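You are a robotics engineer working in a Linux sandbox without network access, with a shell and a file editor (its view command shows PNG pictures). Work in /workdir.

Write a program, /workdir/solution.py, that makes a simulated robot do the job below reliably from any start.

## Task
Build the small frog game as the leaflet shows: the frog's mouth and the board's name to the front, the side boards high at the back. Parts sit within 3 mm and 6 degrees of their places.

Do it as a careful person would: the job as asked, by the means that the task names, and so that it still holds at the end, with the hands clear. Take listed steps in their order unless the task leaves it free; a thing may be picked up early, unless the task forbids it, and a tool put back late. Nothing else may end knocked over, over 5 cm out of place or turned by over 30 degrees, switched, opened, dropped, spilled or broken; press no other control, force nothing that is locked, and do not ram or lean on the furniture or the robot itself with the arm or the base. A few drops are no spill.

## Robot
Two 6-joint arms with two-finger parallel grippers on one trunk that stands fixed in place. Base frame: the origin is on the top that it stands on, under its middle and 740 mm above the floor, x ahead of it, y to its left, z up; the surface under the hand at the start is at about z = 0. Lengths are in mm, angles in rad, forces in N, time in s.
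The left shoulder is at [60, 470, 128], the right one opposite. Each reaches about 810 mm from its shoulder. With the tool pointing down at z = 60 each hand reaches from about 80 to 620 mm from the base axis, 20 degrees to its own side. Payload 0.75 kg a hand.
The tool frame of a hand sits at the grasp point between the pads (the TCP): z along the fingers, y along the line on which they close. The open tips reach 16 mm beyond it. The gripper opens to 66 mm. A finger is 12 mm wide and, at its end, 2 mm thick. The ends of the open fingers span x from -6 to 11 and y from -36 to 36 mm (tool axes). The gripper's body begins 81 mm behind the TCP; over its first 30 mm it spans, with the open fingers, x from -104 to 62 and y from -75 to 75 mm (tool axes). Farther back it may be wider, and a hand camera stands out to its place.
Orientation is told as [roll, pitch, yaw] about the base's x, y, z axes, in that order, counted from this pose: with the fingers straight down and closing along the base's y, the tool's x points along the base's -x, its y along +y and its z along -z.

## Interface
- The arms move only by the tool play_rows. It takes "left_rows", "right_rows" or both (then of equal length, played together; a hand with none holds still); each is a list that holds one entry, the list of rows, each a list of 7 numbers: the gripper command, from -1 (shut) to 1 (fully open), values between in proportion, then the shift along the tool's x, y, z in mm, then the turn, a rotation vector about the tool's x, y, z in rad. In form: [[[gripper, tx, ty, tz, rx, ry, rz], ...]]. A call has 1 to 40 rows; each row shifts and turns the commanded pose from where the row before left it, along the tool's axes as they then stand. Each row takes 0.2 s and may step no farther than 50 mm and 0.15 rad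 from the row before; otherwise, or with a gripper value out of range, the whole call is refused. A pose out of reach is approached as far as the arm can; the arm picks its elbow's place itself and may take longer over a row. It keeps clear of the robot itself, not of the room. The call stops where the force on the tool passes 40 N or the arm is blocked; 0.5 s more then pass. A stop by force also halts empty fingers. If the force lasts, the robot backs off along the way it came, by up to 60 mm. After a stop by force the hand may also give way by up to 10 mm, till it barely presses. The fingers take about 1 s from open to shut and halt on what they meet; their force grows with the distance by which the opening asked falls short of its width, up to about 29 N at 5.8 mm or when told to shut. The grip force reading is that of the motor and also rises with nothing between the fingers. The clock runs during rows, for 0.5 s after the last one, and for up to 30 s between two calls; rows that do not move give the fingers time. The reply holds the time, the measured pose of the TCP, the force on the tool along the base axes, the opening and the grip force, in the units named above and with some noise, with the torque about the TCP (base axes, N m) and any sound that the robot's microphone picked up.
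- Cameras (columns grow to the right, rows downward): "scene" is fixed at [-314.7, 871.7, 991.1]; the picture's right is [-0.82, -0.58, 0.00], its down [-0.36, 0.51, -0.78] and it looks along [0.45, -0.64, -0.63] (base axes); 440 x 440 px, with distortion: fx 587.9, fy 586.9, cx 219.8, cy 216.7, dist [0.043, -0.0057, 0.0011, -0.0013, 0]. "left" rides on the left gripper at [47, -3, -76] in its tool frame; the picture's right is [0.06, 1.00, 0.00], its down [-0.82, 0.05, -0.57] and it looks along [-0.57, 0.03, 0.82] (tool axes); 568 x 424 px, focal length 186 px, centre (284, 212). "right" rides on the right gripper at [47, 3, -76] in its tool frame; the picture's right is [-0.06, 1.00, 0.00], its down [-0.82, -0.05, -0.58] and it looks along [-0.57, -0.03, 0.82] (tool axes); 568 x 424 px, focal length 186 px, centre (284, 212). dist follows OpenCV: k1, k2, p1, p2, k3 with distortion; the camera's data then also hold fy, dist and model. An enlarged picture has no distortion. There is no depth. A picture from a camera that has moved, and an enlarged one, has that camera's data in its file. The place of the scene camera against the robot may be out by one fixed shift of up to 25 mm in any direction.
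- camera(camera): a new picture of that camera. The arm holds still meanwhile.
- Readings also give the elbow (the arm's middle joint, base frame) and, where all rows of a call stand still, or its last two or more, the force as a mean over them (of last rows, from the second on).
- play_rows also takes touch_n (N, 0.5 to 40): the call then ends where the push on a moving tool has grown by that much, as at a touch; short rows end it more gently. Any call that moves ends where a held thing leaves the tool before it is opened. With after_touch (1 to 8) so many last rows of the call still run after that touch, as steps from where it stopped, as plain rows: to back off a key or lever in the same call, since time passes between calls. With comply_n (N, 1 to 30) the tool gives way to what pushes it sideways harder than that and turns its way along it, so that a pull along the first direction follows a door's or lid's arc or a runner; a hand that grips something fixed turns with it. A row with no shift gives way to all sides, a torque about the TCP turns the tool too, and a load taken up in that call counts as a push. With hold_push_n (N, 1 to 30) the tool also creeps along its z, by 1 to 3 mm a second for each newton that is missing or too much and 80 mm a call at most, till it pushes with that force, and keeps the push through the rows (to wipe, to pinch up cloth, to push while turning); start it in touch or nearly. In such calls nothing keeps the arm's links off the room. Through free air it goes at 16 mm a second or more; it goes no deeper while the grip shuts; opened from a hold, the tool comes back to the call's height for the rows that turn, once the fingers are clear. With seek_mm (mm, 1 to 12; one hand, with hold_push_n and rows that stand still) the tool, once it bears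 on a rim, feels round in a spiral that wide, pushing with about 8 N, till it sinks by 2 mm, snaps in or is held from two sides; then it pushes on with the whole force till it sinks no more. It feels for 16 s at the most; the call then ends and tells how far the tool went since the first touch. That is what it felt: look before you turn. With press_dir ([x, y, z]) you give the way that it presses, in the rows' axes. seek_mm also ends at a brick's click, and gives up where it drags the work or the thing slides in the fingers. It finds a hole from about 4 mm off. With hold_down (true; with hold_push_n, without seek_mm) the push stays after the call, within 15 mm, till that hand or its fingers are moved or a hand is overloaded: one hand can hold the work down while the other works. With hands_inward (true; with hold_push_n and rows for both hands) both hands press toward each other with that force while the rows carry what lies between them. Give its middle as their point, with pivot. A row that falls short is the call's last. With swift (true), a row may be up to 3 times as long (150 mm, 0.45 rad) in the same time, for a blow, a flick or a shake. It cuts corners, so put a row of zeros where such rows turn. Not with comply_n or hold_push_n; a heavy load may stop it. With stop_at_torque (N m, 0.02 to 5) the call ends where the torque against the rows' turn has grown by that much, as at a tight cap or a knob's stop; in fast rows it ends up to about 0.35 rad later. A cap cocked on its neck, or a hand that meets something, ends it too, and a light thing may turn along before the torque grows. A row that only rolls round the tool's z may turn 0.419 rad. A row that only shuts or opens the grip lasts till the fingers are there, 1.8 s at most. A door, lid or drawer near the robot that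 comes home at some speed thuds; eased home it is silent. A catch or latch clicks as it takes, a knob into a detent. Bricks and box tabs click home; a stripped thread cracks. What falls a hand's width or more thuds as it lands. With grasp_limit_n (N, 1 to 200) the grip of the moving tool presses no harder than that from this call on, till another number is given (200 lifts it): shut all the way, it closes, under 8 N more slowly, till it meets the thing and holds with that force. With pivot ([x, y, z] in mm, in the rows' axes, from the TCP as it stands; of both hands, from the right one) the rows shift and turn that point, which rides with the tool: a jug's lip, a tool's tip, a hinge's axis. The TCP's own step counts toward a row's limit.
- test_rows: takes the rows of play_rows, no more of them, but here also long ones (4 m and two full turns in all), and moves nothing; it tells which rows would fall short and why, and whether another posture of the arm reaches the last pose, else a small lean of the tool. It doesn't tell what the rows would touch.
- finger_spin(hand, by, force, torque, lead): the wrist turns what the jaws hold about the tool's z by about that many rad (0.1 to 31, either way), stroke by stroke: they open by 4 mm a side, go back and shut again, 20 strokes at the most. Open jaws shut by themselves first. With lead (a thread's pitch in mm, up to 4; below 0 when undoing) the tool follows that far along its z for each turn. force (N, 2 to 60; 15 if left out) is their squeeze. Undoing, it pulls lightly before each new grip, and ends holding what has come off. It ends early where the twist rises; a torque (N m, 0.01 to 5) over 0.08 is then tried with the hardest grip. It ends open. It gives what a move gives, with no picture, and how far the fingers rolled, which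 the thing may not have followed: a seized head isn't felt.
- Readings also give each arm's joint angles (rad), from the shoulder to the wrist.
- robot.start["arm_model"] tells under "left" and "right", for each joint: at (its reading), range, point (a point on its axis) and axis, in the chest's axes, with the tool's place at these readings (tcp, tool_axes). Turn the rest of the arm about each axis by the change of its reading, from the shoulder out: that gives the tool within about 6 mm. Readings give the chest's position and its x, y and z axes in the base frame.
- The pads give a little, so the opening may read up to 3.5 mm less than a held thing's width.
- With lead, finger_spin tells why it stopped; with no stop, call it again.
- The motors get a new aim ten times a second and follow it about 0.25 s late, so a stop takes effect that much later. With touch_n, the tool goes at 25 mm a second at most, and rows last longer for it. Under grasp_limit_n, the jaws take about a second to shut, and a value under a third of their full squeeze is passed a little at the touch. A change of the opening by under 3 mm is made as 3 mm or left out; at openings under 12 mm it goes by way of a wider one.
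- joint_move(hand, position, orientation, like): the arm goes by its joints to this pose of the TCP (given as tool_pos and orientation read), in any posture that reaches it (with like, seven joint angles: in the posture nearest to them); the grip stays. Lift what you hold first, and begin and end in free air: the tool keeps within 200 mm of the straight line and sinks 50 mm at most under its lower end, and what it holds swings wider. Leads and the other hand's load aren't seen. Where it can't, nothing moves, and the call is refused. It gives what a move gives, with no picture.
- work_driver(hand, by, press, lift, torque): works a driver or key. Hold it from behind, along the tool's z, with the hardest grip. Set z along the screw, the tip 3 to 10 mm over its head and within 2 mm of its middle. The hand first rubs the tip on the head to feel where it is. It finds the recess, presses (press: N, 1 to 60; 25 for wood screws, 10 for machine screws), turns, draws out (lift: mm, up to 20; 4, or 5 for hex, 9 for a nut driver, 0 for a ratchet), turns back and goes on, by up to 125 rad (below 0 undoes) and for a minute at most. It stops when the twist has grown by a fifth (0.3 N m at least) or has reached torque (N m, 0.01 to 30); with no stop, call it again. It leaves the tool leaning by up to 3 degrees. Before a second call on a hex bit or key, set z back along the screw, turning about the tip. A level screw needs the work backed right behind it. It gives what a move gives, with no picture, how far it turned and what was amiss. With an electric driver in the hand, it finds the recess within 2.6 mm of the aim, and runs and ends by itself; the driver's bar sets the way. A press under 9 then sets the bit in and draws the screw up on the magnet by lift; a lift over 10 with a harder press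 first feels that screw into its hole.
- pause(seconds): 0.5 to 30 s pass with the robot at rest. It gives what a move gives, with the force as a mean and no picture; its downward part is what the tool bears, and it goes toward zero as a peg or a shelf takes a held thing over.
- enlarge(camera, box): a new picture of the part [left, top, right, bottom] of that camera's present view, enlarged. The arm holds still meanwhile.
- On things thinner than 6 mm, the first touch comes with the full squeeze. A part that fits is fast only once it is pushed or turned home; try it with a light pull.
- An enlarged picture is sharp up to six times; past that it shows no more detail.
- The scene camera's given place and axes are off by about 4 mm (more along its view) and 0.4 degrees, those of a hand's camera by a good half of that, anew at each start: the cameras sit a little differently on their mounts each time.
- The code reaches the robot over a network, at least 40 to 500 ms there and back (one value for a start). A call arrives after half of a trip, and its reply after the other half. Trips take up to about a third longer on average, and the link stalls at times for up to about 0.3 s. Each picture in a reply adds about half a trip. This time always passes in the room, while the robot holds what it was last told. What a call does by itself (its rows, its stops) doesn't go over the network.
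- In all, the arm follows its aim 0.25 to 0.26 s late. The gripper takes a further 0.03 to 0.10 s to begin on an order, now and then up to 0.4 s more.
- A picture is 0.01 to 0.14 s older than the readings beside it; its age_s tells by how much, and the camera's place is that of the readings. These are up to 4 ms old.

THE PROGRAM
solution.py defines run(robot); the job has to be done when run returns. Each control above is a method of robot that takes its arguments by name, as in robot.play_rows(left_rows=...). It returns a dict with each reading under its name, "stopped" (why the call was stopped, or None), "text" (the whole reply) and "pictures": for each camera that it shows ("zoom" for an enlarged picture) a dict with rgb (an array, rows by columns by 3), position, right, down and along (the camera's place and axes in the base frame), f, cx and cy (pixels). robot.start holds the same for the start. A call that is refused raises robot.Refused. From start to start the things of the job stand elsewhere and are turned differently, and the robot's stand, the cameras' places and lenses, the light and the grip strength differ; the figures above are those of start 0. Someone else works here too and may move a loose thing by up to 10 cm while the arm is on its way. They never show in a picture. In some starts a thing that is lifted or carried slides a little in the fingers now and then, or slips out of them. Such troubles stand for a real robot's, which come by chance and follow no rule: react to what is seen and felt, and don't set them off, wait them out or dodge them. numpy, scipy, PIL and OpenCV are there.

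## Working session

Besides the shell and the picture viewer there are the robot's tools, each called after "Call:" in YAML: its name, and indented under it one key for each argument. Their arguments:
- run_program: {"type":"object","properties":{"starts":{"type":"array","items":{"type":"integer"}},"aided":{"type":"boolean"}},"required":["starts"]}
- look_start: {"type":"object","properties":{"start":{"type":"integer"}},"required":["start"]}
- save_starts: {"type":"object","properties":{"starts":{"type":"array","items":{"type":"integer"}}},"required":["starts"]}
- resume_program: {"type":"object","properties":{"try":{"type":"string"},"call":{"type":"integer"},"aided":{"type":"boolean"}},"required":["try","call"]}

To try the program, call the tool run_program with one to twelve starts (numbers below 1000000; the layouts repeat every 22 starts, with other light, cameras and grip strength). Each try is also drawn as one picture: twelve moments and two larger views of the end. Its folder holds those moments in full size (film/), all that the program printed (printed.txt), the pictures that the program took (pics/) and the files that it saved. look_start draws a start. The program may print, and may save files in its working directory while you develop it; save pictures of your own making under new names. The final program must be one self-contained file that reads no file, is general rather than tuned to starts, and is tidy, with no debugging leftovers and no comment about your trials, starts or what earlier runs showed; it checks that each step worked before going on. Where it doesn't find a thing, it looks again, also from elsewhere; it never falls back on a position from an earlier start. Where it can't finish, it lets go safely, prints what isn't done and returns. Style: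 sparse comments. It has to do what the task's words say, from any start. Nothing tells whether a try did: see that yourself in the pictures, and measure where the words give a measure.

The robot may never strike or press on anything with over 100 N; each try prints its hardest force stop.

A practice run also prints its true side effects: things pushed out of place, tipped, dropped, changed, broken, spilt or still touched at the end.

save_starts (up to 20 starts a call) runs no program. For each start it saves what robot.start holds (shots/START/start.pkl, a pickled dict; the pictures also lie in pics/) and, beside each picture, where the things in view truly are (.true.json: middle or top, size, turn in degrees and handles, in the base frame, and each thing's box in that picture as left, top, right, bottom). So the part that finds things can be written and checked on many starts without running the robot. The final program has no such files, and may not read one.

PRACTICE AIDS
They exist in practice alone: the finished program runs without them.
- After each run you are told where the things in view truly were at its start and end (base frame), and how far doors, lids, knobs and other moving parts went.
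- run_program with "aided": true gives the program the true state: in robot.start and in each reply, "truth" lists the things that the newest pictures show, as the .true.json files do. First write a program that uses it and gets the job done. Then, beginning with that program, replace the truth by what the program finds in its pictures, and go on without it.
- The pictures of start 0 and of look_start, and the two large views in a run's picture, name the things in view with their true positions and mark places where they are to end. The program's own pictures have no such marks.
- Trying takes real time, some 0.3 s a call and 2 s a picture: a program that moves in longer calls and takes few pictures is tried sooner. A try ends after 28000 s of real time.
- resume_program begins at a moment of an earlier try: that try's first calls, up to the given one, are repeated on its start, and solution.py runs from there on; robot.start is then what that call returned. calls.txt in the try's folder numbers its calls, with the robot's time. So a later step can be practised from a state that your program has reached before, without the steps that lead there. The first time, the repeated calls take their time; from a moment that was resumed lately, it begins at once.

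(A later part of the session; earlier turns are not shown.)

```bash
cd /workdir && cat src/f_plan.py src/g_sight.py
```

```text
# ---------------------------------------------------------------- planning

APPROACH, HOVER = 70.0, 30.0
AIM = turn(-7 * DEG * EY) @ EZ
WAY_COST = np.array([1.0, 1.0, 1.0, 0.5, 0.5, 0.35])
LOOKS = np.array([turn(EZ * a) @ turn(EY * tilt * DEG) @ turn(EZ * (roll - a)) @ DOWN
                  for tilt, n in ((0, 1), (14, 6), (28, 12), (42, 18), (56, 24), (68, 24))
                  for a in np.arange(n) * 2 * np.pi / n for roll in np.arange(16) * np.pi / 8])


class Thing:
    """Something in the room; it may ride on a carrier, which is an arm or the box."""

    def __init__(self, kind, T=None, carrier=None):
        self.kind, self.seat, self.width = kind, None, 0
        self.put(T, carrier)

    def put(self, T, carrier=None):
        self.carrier = carrier
        self.local = T if carrier is None else inverse(carrier.T) @ T

    @property
    def T(self):
        return self.local if self.carrier is None else self.carrier.T @ self.local

    def turned(self, angle):
        """Its pose when turned by that much in the play of its seat."""
        return self.T @ pivoted(np.eye(4), turn(self.kind.play * angle), self.kind.shape.middle)

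    @property
    def hold(self):
        return Route(0, self.carrier, Grasp(inverse(self.local), self.width, self.width + 12))


class Route:
    """An arm's grasp and the pose that it takes the part to: a seat, a stop on the way, or the taker's hand."""

    def __init__(self, cost, arm, grasp, goal=None, seat=None, taker=None):
        self.cost, self.arm, self.grasp, self.goal, self.seat, self.taker = cost, arm, grasp, goal, seat, taker


def cheapest(routes):
    return min((r for r in routes if r and r.cost < np.inf), key=lambda r: r.cost, default=None)


class Planner:
    """Knows where things are, and finds grasps, stops on the way, viewpoints and free paths."""

    def __init__(self, robot):
        self.arms = [Arm(robot, "left"), Arm(robot, "right")]
        self.box = Calibration(self.arms)
        self.fixed = [(POLE, np.eye(4))] + [(FOOT, flat(*arm.shoulder[:2])) for arm in self.arms]
        self.body = Room(self.fixed)
        self.things = [Thing(kind) for kind, seats in STEPS for _ in seats] + [Thing(BOX, self.box.T, self.box)]
        self.unseen, self.failures = [], []

    def partner(self, arm):
        return self.arms[arm is self.arms[0]]

    def nearest(self, point):
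        return min(self.arms, key=lambda arm: np.linalg.norm(point - arm.shoulder))

    def load(self, arm):
        return next((t for t in self.things if t.carrier is arm), None)

    def known(self, *skip):
        return [t for t in self.things if t.local is not None and t not in skip]

    def room(self, *skip, extra=()):
        sides = [(BEYOND, flat(0, y)) for y in (0, -1780)]
        return Room([*self.fixed, *sides, *((t.kind.bulk, t.T) for t in self.known(*skip)), *self.unseen, *extra])

    @staticmethod
    def clearance(arm, room, T, width, cargo=None):
        """cargo: a shape and its pose in the tool's frame."""
        (gripper, _), (_, fore), (_, upper) = arm.bodies(T, width)
        least = room.clearance(LINK, fore, room.clearance(gripper, T))
        least = min(least, LINK.distance(apply(inverse(upper) @ T, gripper.skin)).min() - 10)
        if cargo:
            shape, C = cargo[0], T @ cargo[1]
            own = LINK.distance(apply(inverse(upper) @ C, shape.skin)).min()
            least = min(own, room.clearance(shape, C, least))
        return least

    def strain(self, arm, room, T, opening, rise, strict=True):
        """How awkward it is to come to the tool pose T, and to rise from it; infinite if it can't be done."""
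        if T[2, 2] > -0.6:
            return np.inf
        poses = [T, shifted(T, rise * EZ), backed(T, APPROACH), backed(T, APPROACH / 2)]
        slack = min(arm.slack(P) for P in poses[:3])
        if slack < (0.17 if strict else 0.03):
            return np.inf
        least = 30
        for P in poses:
            least = min(least, self.clearance(arm, room, P, opening))
            if least < (3 if strict else 0.5):
                return np.inf
        grazing = max((T @ arm.mount)[2, 2] + 0.7, 0)
        cramped = 50 - self.body.clearance(hand(FULL_OPEN), T, 50, table=False)
        failed = sum(each is arm and near(T, F, 20, 0.2) for each, F in self.failures)
        return (8 * max(0.5 - slack, 0) + 0.15 * max(12 - least, 0) + 6 * (1 + T[2, 2]) + 8 * grazing
                + 0.1 * cramped + 6 * failed)

    def holds(self, kind, T, room, rise, strict, release=False):
        """The arms and grasps that can hold a part of this kind at T."""
        routes = [Route(g.cost + self.strain(arm, room, T @ g.T, g.width + 12 if release else g.opening, rise, strict),
                        arm, g, T) for arm in self.arms for g in kind.grasps]
        return sorted((r for r in routes if r.cost < np.inf), key=lambda r: r.cost)

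    def onward(self, part, seats, holds, strict=True):
        """The best way on from one of these holds: to a seat, else to where another grasp can take over."""
        kind, room = part.kind, self.room(part)
        goals = [(self.box.T @ seat @ flat(0, 0, 0, 2 * np.pi * k / kind.turns), seat)
                 for seat in seats for k in range(kind.turns)]
        rise = kind.depth + HOVER
        routes = [Route(h.cost + self.strain(h.arm, room, goal @ h.grasp.T, h.grasp.width + 12, rise, strict),
                        h.arm, h.grasp, goal, seat) for h in holds for goal, seat in goals]
        best = cheapest(routes)
        if not holds or best and best.cost < 16:
            return best
        takers = sorted((r for goal, _ in goals for r in self.holds(kind, goal, room, rise, strict, True)), key=lambda r: r.cost)
        return cheapest([best, (self.handover if kind in BOARDS else self.stopover)(part, room, holds, takers, strict)])

    def next_move(self, kind, seats):
        """A loose part and its route to one of these seats, the seat farthest from the parts first."""
        parts = [t for t in self.known() if t.kind is kind and t.seat is None]
        held = {t: [t.hold] for t in parts if t.carrier in self.arms}
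        shoulder = self.nearest(np.mean([t.T[:3, 3] for t in parts], axis=0)).shoulder
        for strict in (False,) if held else (True, False):
            holds = held or {t: self.holds(kind, t.T, self.room(t), 30, strict) for t in parts}
            for seat in sorted(seats, key=lambda seat: -np.linalg.norm((self.box.T @ seat)[:3, 3] - shoulder)):
                moves = [(route, t) for t in holds if (route := self.onward(t, [seat], holds[t], strict))]
                if moves:
                    return min(moves, key=lambda move: move[0].cost)
        raise Trouble(f"no way to bring the {kind.name} to its seat")

    def stops(self, part, room):
        """Free poses on the box's top and on the table where the part can stand, those between the arms first."""
        base = part.kind.bulk.corners[part.kind.bulk.corners[:, 2] < 0.1]
        box = self.box.T
        spots = [apply(box, (x, y, 0)) for x in np.arange(-138, 139, 23) for y in np.arange(-112, 113, 22.4)]
        spots += [np.array([x, y, 0.0]) for x in range(90, 500, 50) for y in range(-400, 401, 50)]
        for spot in sorted(spots, key=lambda p: np.hypot(0.3 * (p[0] - 170), p[1])):
            for yaw in np.arange(12 // part.kind.turns) * np.pi / 6:
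                T = flat(*spot, yaw)
                feet = apply(inverse(box) @ T, base)[:, :2]
                if spot[2] and ((np.abs(feet) > (152, 127)).any()
                                or np.linalg.norm(feet[:, None] - HOLES, axis=2).min() < 21):
                    continue
                if room.clearance(part.kind.bulk, shifted(T, 9 * EZ)) > 8:
                    yield [T @ flat(0, 0, 0, 2 * np.pi * k / part.kind.turns) for k in range(part.kind.turns)]

    def stopover(self, part, room, holds, takers, strict):
        routes = []
        for poses in itertools.islice(self.stops(part, room), 400 if holds and takers else 0):
            bring = cheapest(Route(h.cost + self.strain(h.arm, room, T @ h.grasp.T, h.grasp.width + 12, HOVER, strict),
                                   h.arm, h.grasp, T) for h in holds[:8] for T in poses)
            if bring:
                bring.cost += 10 + min(t.cost + self.strain(t.arm, room, T @ t.grasp.T, t.grasp.opening, 30, strict)
                                       for t in takers[:8] for T in poses)
            if bring and bring.cost < np.inf:
                routes.append(bring)
                if len(routes) > 12:
                    break
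        return cheapest(routes)

    def handover(self, part, room, holds, takers, strict):
        places = [flat(x, y, z, s * yaw * DEG) for z in (200, 240) for x in (200, 260, 320) for y in (-60, 0, 60)
                  for yaw in (90, 60, 120) for s in (1, -1)]
        places = [T for T in places if room.clearance(part.kind.bulk, T) > 25]
        pairs = [(h, t) for h in holds for t in takers if h.arm is not t.arm]
        routes = []

        @functools.cache
        def strains(route):
            return np.array([self.strain(route.arm, room, T @ route.grasp.T, 30, 0, strict) for T in places])

        for h, t in sorted(pairs, key=lambda p: p[0].cost + p[1].cost):
            apart = min(Room([(hand(30), backed(h.grasp.T, a))]).clearance(hand(30), backed(t.grasp.T, b), table=False)
                        for a, b in ((0, 0), (0, APPROACH), (APPROACH, 0)))
            if apart < (25 if strict else 18):
                continue
            for T, cost in zip(places, strains(h) + strains(t)):
                if cost < np.inf and self.clearance(t.arm, Room(h.arm.bodies(T @ h.grasp.T, 30)), T @ t.grasp.T, 30) > 18:
                    routes.append(Route(10 + h.cost + t.cost + cost, h.arm, h.grasp, T, taker=t))
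            if len(routes) > 20:
                break
        return cheapest(routes)

    def viewpoint(self, arm, target, distance, wish, subject=None):
        """A free tool pose whose camera has the target in plain sight ahead; wish gives each orientation's cost."""
        partner = self.partner(arm)
        room = self.room(extra=partner.bodies())
        blockers = [(t.kind.bulk, t.T) for t in self.known(subject)] + partner.bodies()[1:]
        now, choices = arm.q, []
        for R, scale in itertools.product(LOOKS, (1, 1.25)):
            T = pose(R, target - R @ (arm.mount[:3, 3] + AIM * distance * scale))
            slack = arm.slack(T)
            if slack > 0.12:
                effort = np.abs(joints(arm.shoulder, T) - now) @ WAY_COST
                choices.append((wish(R) + 0.1 * effort + scale + max(0.4 - slack, 0), T))
        for _, T in sorted(choices, key=lambda c: c[0]):
            eye = apply(T, arm.mount[:3, 3])
            if not any(shape.hides(apply(inverse(W), [target]), apply(inverse(W), eye), 0)[0] for shape, W in blockers):
                if self.clearance(arm, room, T, FULL_OPEN) > 28:
                    return T
        return None

    def path(self, arm, goal):
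        """Tool poses along straight lines in joint space, round the obstacles by way of raised poses."""
        load, shoulder = self.load(arm), arm.shoulder
        cargo = load and (load.kind.bulk, load.local)
        width = max(arm.width, arm.opening)
        room = self.room(load, extra=self.partner(arm).bodies())
        ends = [arm.T, goal]
        leeway = [self.clearance(arm, room, T, width, cargo) - 1.5 for T in ends]
        nodes = [joints(shoulder, T) for T in ends]
        for T in ends:
            inward = unit((shoulder - T[:3, 3]) * (1, 1, 0))
            for up, pull in itertools.product((0, 40, 90, 150, 220), (0, 70, 160, -90)):
                q = joints(shoulder, shifted(T, up * EZ + pull * inward))
                nodes += [np.clip(q, JOINT_LOW + 0.1, JOINT_HIGH - 0.1)] if up or pull else []
        nodes += [np.array([swing, lift, 1.5, 0, 1.6, roll]) for swing in np.linspace(nodes[0][0], nodes[1][0], 3)
                  for lift in (-0.45, 0) for roll in np.linspace(nodes[0][5], nodes[1][5], 3)]
        nodes = np.array(nodes)

        def stretch(i, j, pace):
            change = nodes[j] - nodes[i]
            length = np.linalg.norm(np.diff([forward(shoulder, nodes[i] + change * t)[:3, 3]
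                                             for t in (0, 0.5, 1)], axis=0), axis=1).sum()
            n = int(max(length / pace, np.abs(change).max() * 290 / pace)) + 1
            return [forward(shoulder, nodes[i] + change * t) for t in eased(n)]

        def free(T, wish):
            margin = min(wish, *(gap + wish / 72 * np.linalg.norm(T[:3, 3] - end[:3, 3]) for gap, end in zip(leeway, ends)))
            return self.clearance(arm, room, T, width, cargo) > margin

        for wish in (28, 18, 11, 6)[not load:]:
            cost = np.abs(nodes[:, None] - nodes) @ WAY_COST + 0.25
            cost[:, [i for i in range(2, len(nodes)) if not free(forward(shoulder, nodes[i]), wish)]] = 0
            passed = set()
            for _ in range(150):
                before = dijkstra(cost, indices=0, return_predecessors=True)[1]
                if before[1] < 0:
                    break
                legs = [(before[1], 1)]
                while legs[0][0]:
                    legs.insert(0, (before[legs[0][0]], legs[0][0]))
                for leg in legs:
                    if leg not in passed and not all(free(T, wish) for T in stretch(*leg, wish)):
                        cost[leg] = 0
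                        break
                    passed.add(leg)
                else:
                    return [T for leg in legs for T in stretch(*leg, 24 if load else 32)]
        raise Trouble(f"no free way for the {arm.side} arm")

# ---------------------------------------------------------------- sighting

STANDING = spread(30, 30, 1.5, 0.012, 0.012, 0.3)
FALLEN = spread(30, 30, 4, 0.15, 0.15, 0.3)
SEATED = spread(4, 4, 5, 0.08, 0.08, 0.1)
GROOVED = spread(1, 1, 2, 0.01, 0.03, 0.01)
HELD = spread(8, 1.5, 8, 0.025, 0.12, 0.025)
HALF_TURN = flat(0, 0, 0, np.pi)


def resting(T):
    """The doubt about a part that rests at T, in its own axes."""
    into = adjoint(pose(T[:3, :3].T))
    return into @ (STANDING if lean_of(T) < 0.03 else FALLEN) @ into.T


def shows_face(view, T):
    return abs(unit(apply(inverse(T), view.T[:3, 3]) - (0, 0, 50))[1]) > 0.17


def lettered(view, T, others):
    """The name board's pose, turned round if need be so that the lettering is on its -y face; None if unseen."""
    eye = apply(inverse(T), view.T[:3, 3])
    face = apply(T, block(np.linspace(-80, 80, 33), [3 * np.sign(eye[1])], np.linspace(52, 74, 12)))
    seen = view.sees(face, others).reshape(33, 12)
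    redness = sample(view.hues, view.project(face).reshape(33, 12, 2))[..., 1]
    strokes = np.abs(np.diff(redness, axis=0))[seen[1:] & seen[:-1]]
    if len(strokes) < 180 or not shows_face(view, T):
        return None
    gold = np.percentile(strokes, 70) > -0.17 * np.percentile(redness[seen], 20)
    return T if gold == (eye[1] < 0) else T @ HALF_TURN


class Watcher(Planner):
    """Moves the cameras about and measures the poses of things that are roughly known."""

    def travel(self, arm, goal):
        arm.follow(self.path(arm, goal))
        self.box.leave(arm)
        if np.linalg.norm(difference(arm.T, goal)[:3]) > 25:
            raise Trouble(f"the {arm.side} arm fell short")

    def rest(self, arm):
        if np.linalg.norm(difference(arm.T, arm.home)[:3]) > 30:
            self.travel(arm, arm.home)

    def blockers(self, subject, arm, margin=0):
        """What may hide the subject from this arm's camera, or from any other, with the margin to give it."""
        things = [(t.kind.bulk, t.T, margin + (t.kind not in (BOX, HOLDER))) for t in self.known(subject)]
        for each in self.arms:
            bodies = each.bodies()
            things += [(*bodies[0], 1)] if each is arm else [(shape, T, margin + 3) for shape, T in bodies]
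        return things + [(shape, T, margin + 3) for shape, T in self.fixed]

    def sight_box(self, arm):
        """Measures the box against the arm; returns the picture, or None if the box isn't where it was."""
        view, doubt, T = arm.look(), self.box.doubt(arm), self.box.T
        sigma = np.sqrt(np.diag(doubt))
        guesses = [T]
        if sigma[3:].max() > 0.012:
            guesses = [pivoted(shifted(T, dz * EZ), turn(view.T[:3, 2] * a), view.T[:3, 3])
                       for a in (0, 0.04, -0.04, 0.08, -0.08) for dz in (0, 8, -8)]
        others = self.blockers(next(t for t in self.things if t.kind is BOX), arm)
        fit = search([view], BOX.shape, guesses, 9 * doubt + spread(2, 2, 2, 0.015, 0.015, 0.015), [others],
                     min(8 + 3 * sigma[:3].max(), 65), keep=4 if len(guesses) == 1 else 8, grain=1.5)
        if fit.share < 0.55 or fit.count < 30:
            return None
        seen = inverse(view.T) @ fit.T
        if not self.box.update(arm, seen, fit.cov):
            self.box.put_box(T)
            if not self.box.update(arm, seen, fit.cov):
                return None
        return View(view.rgb, view.f, view.centre, arm.T @ arm.lens())

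    def sight(self, arms, part, rounds, doubt, reach):
        """The best fit from these rounds of guesses; a good one ends the search."""
        shape, best = part.kind.shape, Fit(part.T)
        views = [arm.look_at(apply(part.T, shape.corners), reach + 12).of_kind(part.kind) for arm in arms]
        others = [self.blockers(part, arm) for arm in arms]
        for guesses in rounds:
            fit = search(views, shape, guesses, doubt, others, reach, keep=4 if len(guesses) < 9 else 9)
            best = max(best, fit, key=lambda f: f.merit)
            if best.share > (0.8 if part.kind in BOARDS else 0.68):
                break
        if best.count < 20 or views[0].fill(part.kind, best.T, others[0]) < 0.15:
            return Fit(part.T)
        if part.kind is NAME and best.share > 0.6 and (T := lettered(views[0], best.T, others[0])) is not None:
            best.T = T
        return best

    def sight_standing(self, arm, part):
        rounds = [[pivoted(part.T, turn(EZ * a), part.T[:3, 3]) for a in turns]
                  for turns in ((0, 0.12, -0.12), (0.25, -0.25, 0.4, -0.4))]
        fit = self.sight([arm], part, rounds, resting(part.T), 16)
        if fit.share > 0.55:
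            part.put(fit.T, part.carrier)
        return fit.share > 0.55

    def sight_held(self, watcher, part):
        """Measures the part in the hand; it may have slid between the fingers, or turned about their line."""
        holder, board = part.carrier, part.kind in BOARDS
        pitch = np.clip(4 / part.kind.shape.radius, 0.03, 0.1)
        turns = sorted(pitch * np.arange(-int(0.85 / pitch), int(0.85 / pitch) + 1), key=abs)
        down = holder.T[:3, :3] @ unit(holder.T[2, :3] * (-1, 0, -1))
        rounds = [[shifted(holder.T @ pose(turn(EY * a)) @ part.local, down * slide) for slide in slides for a in turns]
                  for slides in ((0,), (10, 20, 30, -10))]
        rounds += [[T @ HALF_TURN for T in rounds[0]]] if part.kind is SIDE else []
        into = adjoint(inverse(part.local))
        fit = self.sight(list(dict.fromkeys([watcher, holder])), part, rounds, into @ HELD @ into.T, 25 if board else 18)
        seen = fit.share > (0.6 if board else 0.5)
        if seen:
            part.put(fit.T, holder)
        return seen

    def tipped(self, watcher, board):
        """Tells whether an end of the held board has caught on something and stayed behind."""
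        before = board.local
        if self.sight_held(watcher, board) and abs(board.T[2, 0]) > 0.06:
            return True
        board.local = before
        return False

    def face(self, arm, board):
        """Takes the arm's camera to where it sees a board's face, from above the box if it can."""
        T = board.T
        inward = T[:3, 1] * np.sign(T[:3, 1] @ (self.box.T - T)[:3, 3])

        def wish(R):
            across = R @ AIM @ inward
            return 6 * abs(abs(across) - 0.8) + 0.5 * (across > 0) + 3 * (1 - abs(R[:, 1] @ T[:3, 0]))

        goal = self.viewpoint(arm, apply(T, (0, 0, 25)), 270, wish, board)
        if goal is None:
            raise Trouble("no view of the board")
        self.travel(arm, goal)

    def calibrate(self, arm):
        """Sights the box from several sides and with the hand rolled, to learn the arm's errors."""
        side, sightings = np.sign(arm.shoulder[1]), []
        for roll, tilt, distance in ((0.9, 0, 250), (2.2, 0.2, 200), (-0.5, 0.35, 200), (1.2, 0.6, 230)):
            outward = unit((self.box.T[:3, 3] - arm.shoulder) * (1, 1, 0))
            wish = turn(np.cross(outward, EZ) * tilt) @ turn(-EZ * side * roll) @ DOWN
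            target = self.box.T[:3, 3] - 30 * outward
            goal = self.viewpoint(arm, target + 2 * EZ, distance,
                                  lambda R: 3 - np.trace(wish.T @ R) + 4 * max((R @ arm.mount[:3, 2])[2] + 0.7, 0))
            if goal is not None:
                self.travel(arm, goal)
                if view := self.sight_box(arm):
                    sightings.append((view, self.blockers(None, arm)))
        self.rest(arm)
        if len(sightings) < 2:
            raise Trouble(f"the {arm.side} camera doesn't make out the box")
        return sightings
```

```bash
cd /workdir && cat src/h_survey.py src/i_work.py
```

```text
# ------------------------------------------------------------------ survey

SPOTS = block(range(0, 700, 60), range(-540, 541, 60), (20,))
TILE = [142, 0, 426, 212]
LOW_THINGS = Shape([block((-100, 900), (-700, 700), (0, 125))], spacing=200)
FAR_THINGS = Shape([block((520, 900), (-330, 330), (0, 280))], spacing=200)


def sweep(view, others, kind, xs, ys, z, yaws, doubt):
    guesses = [flat(x, y, z, yaw) for x in xs for y in ys for yaw in yaws]
    return search([view], kind.shape, guesses, doubt, [others], 36, keep=12, grain=3)


class Surveyor(Watcher):
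    """Finds things whose places aren't known."""

    def __init__(self, robot):
        super().__init__(robot)
        self.lost, self.vain_scans, self.falls = None, 0, False

    def lose(self, part):
        self.lost, self.falls = part.T[:3, 3], True
        part.local = part.carrier = part.seat = None

    def floor(self, points):
        """The height of what lies under these points: the box's top or the table."""
        return BOX_TOP * (np.abs(apply(inverse(self.box.T), points)[..., :2]) < (160, 135)).all(axis=-1)

    def missing(self, kind=None):
        return [t for t in self.things if t.local is None and kind in (None, t.kind)]

    def overlook(self, arm, target, distance, wish, subject=None):
        if self.load(arm):
            return False
        partner = self.partner(arm)
        if np.linalg.norm((partner.T[:3, 3] - target)[:2]) < 400:
            self.rest(partner)
        goal = self.viewpoint(arm, np.array(target, float), distance, wish, subject)
        if goal is not None:
            self.travel(arm, goal)
        return goal is not None

    def find_box(self):
        for x, arm in itertools.product((260, 380, 180), self.arms):
            if self.overlook(arm, (x, 0, 90), 340, lambda R: 3 * (1 + R[2, 2]) + R[0, 0]):
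                view, others, doubt = arm.look(), [(*arm.bodies()[0], 1)], spread(60, 60, 15, 0.05, 0.05, 0.2)
                T = sweep(view, others, BOX, range(160, 461, 60), range(-120, 181, 60), BOX_TOP,
                          np.arange(48) * np.pi / 24, doubt).T
                fit = search([view], BOX.shape, [T, T @ HALF_TURN], doubt, [others], 15, grain=1.5)
                if fit.share > 0.6 and fit.count > 250:
                    self.box.put_box(fit.T)
                    if self.sight_box(arm):
                        return
        raise Trouble("the box isn't found")

    def find_leaflet(self, views, others):
        doubt, fits = spread(60, 60, 1, 0.003, 0.003, 0.2), []
        rough = [view.coarse(np.array([600, 0, 100]), 3) for view in views]
        for view, hiding in zip(views, others):
            T = sweep(view, hiding, LEAFLET, range(520, 761, 60), range(-120, 241, 60), 0,
                      np.arange(-120, -59, 7.5) * DEG, doubt).T
            fits.append(refine(rough, LEAFLET.shape, T, doubt, others, (8, 6, 4, 3, 2), T))
        fit = max(fits, key=lambda f: f.merit, default=Fit(None))
        if fit.share > 0.5:
            self.things.append(Thing(LEAFLET, fit.T))
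            self.unseen.pop()

    def survey(self):
        self.unseen = [(LOW_THINGS, np.eye(4)), (FAR_THINGS, np.eye(4))]
        for arm in self.arms:
            self.rest(arm)
        self.find_box()
        self.find_leaflet(*zip(*(sighting for arm in self.arms for sighting in self.calibrate(arm))))
        self.lost = self.box.T[:3, 3]

    def patches(self, view, others, tint, size):
        """The pixels round which this tint gathers where no known thing is, the strongest first."""
        box = self.box.T
        cover = view.silhouette(MARKS, box)
        for shape, T, _ in others:
            outline = cv2.dilate(view.silhouette(shape, T), np.ones((9, 9)))
            cover |= outline & ~cv2.erode(view.silhouette(BOX.shape, box), np.ones((7, 7))) if shape is BOX.bulk else outline
        like = cv2.resize(view.likeness(tint) * (cover == 0), None, fx=0.25, fy=0.25, interpolation=cv2.INTER_AREA)
        like = cv2.GaussianBlur(like, (0, 0), size * view.f / view.T[2, 3] / 4, borderType=cv2.BORDER_CONSTANT)
        peaks = np.argwhere((like >= cv2.dilate(like, np.ones((7, 7)))) & (like > 0.14))
        return [p[::-1] * 4 + 1.5 for p in sorted(peaks, key=lambda p: -like[tuple(p)])[:8]]

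    def identify(self, view, others, kind, pixel):
        """The best fit of a part round this pixel, on the box's top or on the table."""
        fits, board = [], kind in BOARDS
        for rest in kind.rests if self.falls or self.vain_scans else kind.rests[:1]:
            upright, middle = rest is kind.rests[0], apply(rest, kind.shape.middle)
            floor = self.floor(view.onto(pixel, BOX_TOP + middle[2])) or 6 * (board and upright)
            x, y, _ = view.onto(pixel, floor + middle[2])
            if not (-70 < x < 760 and abs(y) < 580):
                continue
            yaws = np.arange(0, 360 / (kind.turns if upright else 1), 7.5 if board else 15) * DEG
            guesses = [flat(x, y, floor, yaw) @ shifted(rest, dx * EX - middle * (1, 1, 0))
                       for yaw in yaws for dx in ((0, 60, -60) if board else (0,))]
            fits.append(search([view.of_kind(kind)], kind.shape, guesses, resting(rest), [others],
                               40 if board else 20, keep=15 if board else 8, grain=1.5 if board else 0.7))
        return max(fits, key=lambda f: f.merit, default=Fit(np.eye(4)))

    def admit(self, view, others, kind, fit):
        """Takes a fit for a missing part if it's good, in full view and in a free place."""
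        T, holders = fit.T, [t for t in self.things if t.kind is HOLDER]
        upper = kind.bulk.skin[apply(T, kind.bulk.skin)[:, 2] >= apply(T, kind.shape.middle)[2]]
        if (not self.missing(kind) or fit.share < (0.8 if kind in BOARDS else 0.66) or fit.count < 100
                or view.fill(kind, T, others) < 0.45 or view.sees(apply(T, upper), others).mean() < 0.85):
            return False
        if Room([(t.kind.bulk, t.T) for t in self.known(*holders)]).clearance(kind.shape, T, table=False) < -4:
            return False
        T = lettered(view, T, others) if kind is NAME else T
        if T is None or kind is SIDE and not shows_face(view, T):
            return False
        self.missing(kind)[0].put(T, self.box if apply(T, kind.shape.middle)[2] > BOX_TOP else None)
        if kind in BOARDS and lean_of(T) < 0.1 and T[2, 3] < 20:
            self.things.append(Thing(HOLDER, flat(T[0, 3], T[1, 3], 0, yaw_of(T))))
        return True

    def discover(self, arm, view):
        """Finds the missing parts in a picture; returns the poses of what is worth a closer look."""
        for part in self.known():
            if part.kind.tint and part.seat is None and part.carrier not in self.arms:
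                others = self.blockers(part, arm)
                if view.sees(apply(part.T, part.kind.bulk.skin), others).mean() > 0.7 and view.fill(part.kind, part.T, others) < 0.15:
                    part.local = part.carrier = None
        leads = []
        for kinds in ([SIDE], [FROG, NAME], [POST, WHEEL], [STAND, BRIDGE]):
            tried = []
            while any(self.missing(kind) for kind in kinds):
                others = self.blockers(None, arm)
                fresh = [p for p in self.patches(view, others, kinds[0].tint, 14)
                         if all(np.linalg.norm(p - q) > 18 for q in tried)]
                if not fresh or len(tried) > 10:
                    break
                tried.append(fresh[0])
                fits = [(self.identify(view, others, kind, fresh[0]), kind) for kind in kinds
                        if kind is not NAME or self.missing(NAME)]
                fit, kind = max(fits, key=lambda f: f[0].merit * view.fill(f[1], f[0].T, others) ** 0.5)
                if not self.admit(view, others, kind, fit) and fit.count > 40 and (
                        fit.share * view.fill(kind, fit.T, others) > (0.2 if self.vain_scans else 0.27)):
                    leads.append((fit.merit, kind, fit.T))
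        return leads

    def close_look(self, kind, T, slant, subject=None):
        """Takes a camera over a part, tilted about the part's x; returns the arm, or None."""
        target = apply(T, kind.shape.middle)
        along = unit(T[:3, 0] * (1, 1, 0)) if abs(T[2, 0]) < 0.9 else EX
        sight = turn(along * slant) @ -EZ

        def wish(R):
            return 12 * (1 - R @ AIM @ sight) + 3 * (kind in BOARDS) * (1 - abs(R[:, 1] @ along))

        for arm in sorted(self.arms, key=lambda arm: np.linalg.norm(target - arm.shoulder)):
            if self.overlook(arm, target, 280 if kind in BOARDS else 200, wish, subject):
                return arm
        return None

    def scan(self):
        """Looks over the table, outward from where something was lost, till nothing is missing."""
        sight = unit(np.array([(0, 0, -1), (0.3, 0.15, -1), (-0.2, -0.3, -1)][self.vain_scans % 3]))
        todo = SPOTS[np.argsort(np.linalg.norm((SPOTS - self.lost)[:, :2], axis=1))]
        todo = todo[Room(self.fixed + [(t.kind.bulk, t.T) for t in self.known() if t.kind is LEAFLET]).distance(todo) > 15]
        todo[:, 2] += self.floor(todo)
        leads, followed = [], []

        def visits(kind, T):
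            return sum(k is kind and near(T, F, 35, np.pi) for k, F in followed)

        while self.missing():
            leads = [(merit, kind, T) for merit, kind, T in leads if self.missing(kind) and visits(kind, T) < 2
                     and not any(near(T, t.T, 22, np.pi) for t in self.known() if t.kind.tint)]
            if leads and len(followed) < 20:
                leads.sort(key=lambda lead: lead[0])
                _, kind, T = leads.pop()
                arm = self.close_look(kind, T, 0.35 * (-1) ** len(followed))
                followed.append((kind, T))
            elif len(todo):
                spot, todo = todo[0], todo[1:]
                arm = self.nearest(spot)
                arm = arm if self.overlook(arm, spot, 300, lambda R: 6 * (1 - R @ AIM @ sight)) else None
            else:
                self.lost, self.vain_scans = None, self.vain_scans + 1
                raise Trouble("not found: " + ", ".join(t.kind.name for t in self.missing()))
            if arm:
                view = arm.look(TILE)
                leads += self.discover(arm, view)
                todo = todo[~view.sees(todo, self.blockers(None, arm, 4), border=40)]
        self.lost, self.vain_scans = None, 0

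# -------------------------------------------------------------------- work

PATIENCE = 14


def holding(arm, width):
    return 0.35 * width < arm.width < width + 4


class Builder(Surveyor):
    """Takes the parts to their seats."""

    def __init__(self, robot):
        super().__init__(robot)
        self.surveyed, self.box_lost, self.aim = False, False, None
        self.inspected, self.squared = [], []

    def close_on(self, arm, T):
        """Shuts the fingers at the tool pose T; returns by how much the hand is off it."""
        if not arm.reaches(T):
            raise Trouble("that grasp is too near the robot")
        before = backed(T, 45)
        arm.line(before)
        arm.settle(before, 2, tries=3)
        arm.follow(line(before, T, 6))
        if arm.settle(T, 1.5, tries=2) > 6:
            raise Trouble("the hand doesn't get round the part")
        off = difference(arm.T, T)
        arm.grip(0)
        return off

    def take(self, arm, part, grasp):
        off = self.close_on(arm, part.T @ grasp.T) * (1, 0, 1, 0, 1, 0)
        if not holding(arm, grasp.width):
            self.let_go(arm, grasp.opening)
            raise Trouble(f"the {part.kind.name} was missed")
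        part.carrier, part.local, part.width = arm, step(off) @ inverse(grasp.T), grasp.width

    def let_go(self, arm, opening):
        arm.relax()
        arm.grip(min(opening, FULL_OPEN))
        arm.friction.unsettle(0.005)
        arm.line(backed(arm.T, APPROACH), 8)

    def pick(self, part, route):
        arm, grasp, planned = route.arm, route.grasp, part.T
        self.aim = arm, planned @ grasp.T
        self.rest(self.partner(arm))
        arm.opening = grasp.opening
        self.travel(arm, backed(planned @ grasp.T, APPROACH))
        if part.carrier is self.box:
            self.sight_box(arm)
        if not self.sight_standing(arm, part):
            self.lose(part)
            raise Trouble(f"the {part.kind.name} isn't where it was")
        room = self.room(part)
        if not near(part.T, planned, 25, 0.3) or self.strain(arm, room, part.T @ grasp.T, grasp.opening, 30, False) == np.inf:
            raise Trouble(f"the {part.kind.name} has moved")
        self.take(arm, part, grasp)
        arm.friction.unsettle(0.008)
        rise = next((h for h in (80, 55) if self.strain(arm, room, arm.T, part.width, h, False) < np.inf), 30)
        arm.line(shifted(arm.T, rise * EZ), 8)

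    def hand_over(self, board, route):
        giver, taker, grasp = route.arm, route.taker.arm, route.taker.grasp
        self.aim = giver, route.goal @ inverse(board.local)
        self.rest(taker)
        self.travel(*self.aim)
        self.face(taker, board)
        if not self.sight_held(taker, board):
            raise Trouble("the board isn't seen in the hand")
        T = board.T @ grasp.T
        if (self.strain(taker, self.room(board), T, grasp.opening, 0, False) == np.inf
                or min(self.clearance(taker, Room(giver.bodies()), backed(T, d), 30) for d in (0, APPROACH)) < 12):
            raise Trouble("the board has shifted in the hand")
        self.aim = taker, T
        taker.opening = grasp.opening
        self.travel(taker, backed(T, APPROACH))
        self.take(taker, board, grasp)
        self.let_go(giver, grasp.opening)
        self.rest(giver)

    def lower(self, arm, part, goal, depth, watcher=None):
        """Lowers the part onto its goal, circling lightly where it catches; tells whether it went all the way."""
        centre, lever = np.zeros(2), 4 * max(part.kind.ends[1, 0], 60)

        def tool(height, x=0.0, y=0.0, yaw=0.0):
            return goal @ flat(centre[0] + x, centre[1] + y, height, yaw) @ inverse(part.local)

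        arm.follow(line(arm.T, tool(depth + 3), 4))
        arm.settle(tool(depth + 3), 1, apply(part.local, part.kind.ends), tries=2)
        last, radii = depth + 3, [3, 4, 5, 6, 7, 5, 8]
        for stage in [*np.arange(depth - 7, 1, -12), -4]:
            arm.follow(line(tool(last), tool(stage), 3), free=False)
            while (off := difference(goal, part.T))[2] > max(stage, 0) + (2.5 if last > depth else 4):
                if not radii:
                    return False
                centre -= 0.6 * np.clip(off[:2], -3, 3)
                angles = np.arange(1, 25) * np.pi / 4
                arm.follow([tool(max(stage, off[2] - 8), r * np.cos(a), r * np.sin(a), r * np.sin(0.6 * a) / lever)
                            for a, r in zip(angles, radii.pop(0) * np.sin(angles / 6))], free=False)
            if watcher and stage == depth - 19 and self.tipped(watcher, part):
                return False
            last = stage
        return True

    def place(self, part, route):
        arm, kind, seating = route.arm, part.kind, route.seat is not None
        depth = kind.depth * seating
        seat = inverse(self.box.T) @ route.goal
        on_box = route.goal[2, 3] > BOX_TOP - 1

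        def hover(height):
            return shifted(self.box.T @ seat, height * EZ) @ inverse(part.local)

        self.aim = arm, hover(0)
        watcher = self.partner(arm) if kind in BOARDS else arm
        self.rest(self.partner(arm))
        self.travel(arm, hover(depth + HOVER))
        self.box.nudge_box()
        if watcher is not arm:
            self.face(watcher, part)
            self.sight_box(watcher)
        for looks in range(4):
            if on_box and not self.sight_box(arm):
                self.box_lost = True
                raise Trouble("the box isn't where it was")
            if not self.sight_held(watcher, part) and seating:
                raise Trouble(f"the {kind.name} isn't seen in the hand")
            if looks and near(arm.T, hover(depth + 10), 9, 0.05):
                break
            if not near(arm.T, hover(depth + 10), 70, 0.15) or self.strain(
                    arm, self.room(part), hover(0), part.width + 12, depth + 10, False) == np.inf:
                self.aim = None
                raise Trouble(f"the {kind.name} has shifted in the hand")
            arm.settle(hover(depth + 10), 2, tries=2)
        if not arm.reaches(hover(0)):
            raise Trouble("that place is too near the robot")
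        try:
            down = self.lower(arm, part, self.box.T @ seat, depth, None if watcher is arm else watcher)
        except Stopped:
            down = False
        if not down:
            rise = route.goal[2, 3] + depth + 10 - apply(part.T, kind.bulk.corners)[:, 2].min()
            arm.follow(line(arm.T, shifted(arm.T, rise * EZ), 5), free=False)
            raise Trouble(f"the {kind.name} won't go in")
        part.put(self.box.T @ seat, self.box if on_box else None)
        part.seat = route.seat
        self.let_go(arm, part.width + 12)
        if seating:
            self.inspect(part, watcher)

    def inspect(self, part, arm=None):
        """Looks, from up to three sides, whether the part is on its seat, and tells how far it's turned there."""
        kind, middle, fits = part.kind, pose(p=part.kind.shape.middle), []
        for slant in (None, 0.4, -0.4)[arm is None:]:
            arm = arm if slant is None else self.close_look(kind, part.T, slant, part)
            if arm and self.sight_box(arm):
                rounds = [[part.turned(a) for a in ((0, 0.15, -0.15) if kind.play.any() else (0,))],
                          [shifted(part.T, z * EZ) for z in np.arange(4, kind.depth + 4, 6)]]
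                fits.append(self.sight([arm], part, rounds, GROOVED if kind in BOARDS else SEATED, 12))
                off = difference(part.T @ middle, fits[-1].T @ middle)
                seen = fits[-1].share > (0.35 if kind in BOARDS else 0.5)
                if seen and near(step(off * (1, 1, 1, *(1 - kind.play))), np.eye(4), 6, 6 * DEG):
                    return off[3:] @ kind.play
        if len(fits) < 2:
            return 0.0
        fit = max(fits, key=lambda f: f.merit)
        if fit.share > 0.55:
            part.put(fit.T, self.box)
            part.seat = None
        else:
            self.lose(part)
        raise Trouble(f"the {kind.name} doesn't sit right")

    def square(self, part, angle):
        """Turns a part straight on its seat; an axle is left against the side of its slot, where it can't roll."""
        kind = part.kind
        route = cheapest(self.holds(kind, part.turned(angle), self.room(part), 0, False, True))
        if route is None:
            raise Trouble(f"no way to turn the {kind.name} straight")
        arm, grasp = route.arm, route.grasp
        self.aim = arm, route.goal @ grasp.T
        self.rest(self.partner(arm))
        arm.opening = grasp.width + 12
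        self.travel(arm, backed(route.goal @ grasp.T, APPROACH))
        if self.sight_box(arm):
            self.close_on(arm, part.turned(angle) @ grasp.T)
            side = np.sign(angle) * np.cross(part.T[:3, :3] @ kind.play, EZ)
            straight = shifted(part.T, 1.5 * side)
            arm.line(straight @ inverse(part.turned(angle)) @ arm.T, 2, free=False)
            self.let_go(arm, grasp.width + 12)

    def free_seats(self):
        steps = [(kind, [s for s in seats if not any(t.seat is s for t in self.things)]) for kind, seats in STEPS]
        return [(kind, seats) for kind, seats in steps if seats]

    def advance(self):
        """Does the next thing that is due; tells whether the job is done."""
        due, unchecked = self.free_seats(), [t for t in self.things if t.seat is not None and t not in self.inspected]
        if not self.surveyed:
            self.survey()
            self.surveyed = True
        elif self.box_lost:
            self.find_box()
            self.box_lost = False
        elif self.lost is not None:
            self.scan()
        elif due:
            held = [t.kind for t in self.things if t.carrier in self.arms]
            kind, seats = next((d for d in due if d[0] in held), due[0])
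            if not any(t.kind is kind and t.seat is None for t in self.known()):
                self.lost = self.box.T[:3, 3]
                return False
            self.unseen = [item for item in self.unseen if item[0] is not LOW_THINGS]
            route, part = self.next_move(kind, seats)
            if part.carrier not in self.arms:
                self.pick(part, route)
            (self.hand_over if route.taker else self.place)(part, route)
        else:
            for part in unchecked:
                while abs(angle := self.inspect(part)) > 4 * DEG and self.squared.count(part) < 4:
                    self.squared.append(part)
                    self.square(part, angle)
                self.inspected.append(part)
            for arm in self.arms:
                self.rest(arm)
            return True
        return False

    def recover(self):
        """Notes what has left a hand, and draws an empty hand back from what it's close to."""
        for arm in self.arms:
            part = self.load(arm)
            arm.relax()
            if part and not holding(arm, part.width):
                print(f"the {part.kind.name} has slipped out of the hand")
                self.lose(part)
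            if not self.load(arm):
                arm.grip(FULL_OPEN if part else max(arm.opening, min(arm.width + 12, FULL_OPEN)))
                if self.clearance(arm, self.room(), arm.T, arm.width) < 12 and arm.slack(backed(arm.T, 55)) > 0:
                    arm.line(backed(arm.T, 55), 8)

    def put_down(self, arm):
        part = self.load(arm)
        if part:
            room = self.room(part)
            T = next(T for poses in self.stops(part, room) for T in poses
                     if self.strain(arm, room, T @ inverse(part.local), part.width + 12, HOVER, False) < np.inf)
            self.travel(arm, shifted(T @ inverse(part.local), HOVER * EZ))
            self.lower(arm, part, T, 0)
            part.put(T)
            self.let_go(arm, part.width + 12)
        self.rest(arm)

    def attempt(self, action, *arguments):
        self.aim = None
        try:
            return action(*arguments)
        except (Trouble, StopIteration, self.arms[0].robot.Refused) as trouble:
            print(trouble)
            self.failures += [self.aim] if self.aim else []
            if action != self.recover:
                self.attempt(self.recover)
            return False

    def build(self):
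        most, tries = 0, 0
        while tries < PATIENCE and self.vain_scans < 4:
            if self.attempt(self.advance):
                print("the frog game is built")
                return
            seated = sum(t.seat is not None for t in self.things)
            most, tries = max(most, seated), 0 if seated > most else tries + 1
        for arm in self.arms:
            self.attempt(self.put_down, arm)
        print("not in place:", ", ".join(f"{len(seats)} x {kind.name}" for kind, seats in self.free_seats()) or "unchecked")


def run(robot):
    Builder(robot).build()
```

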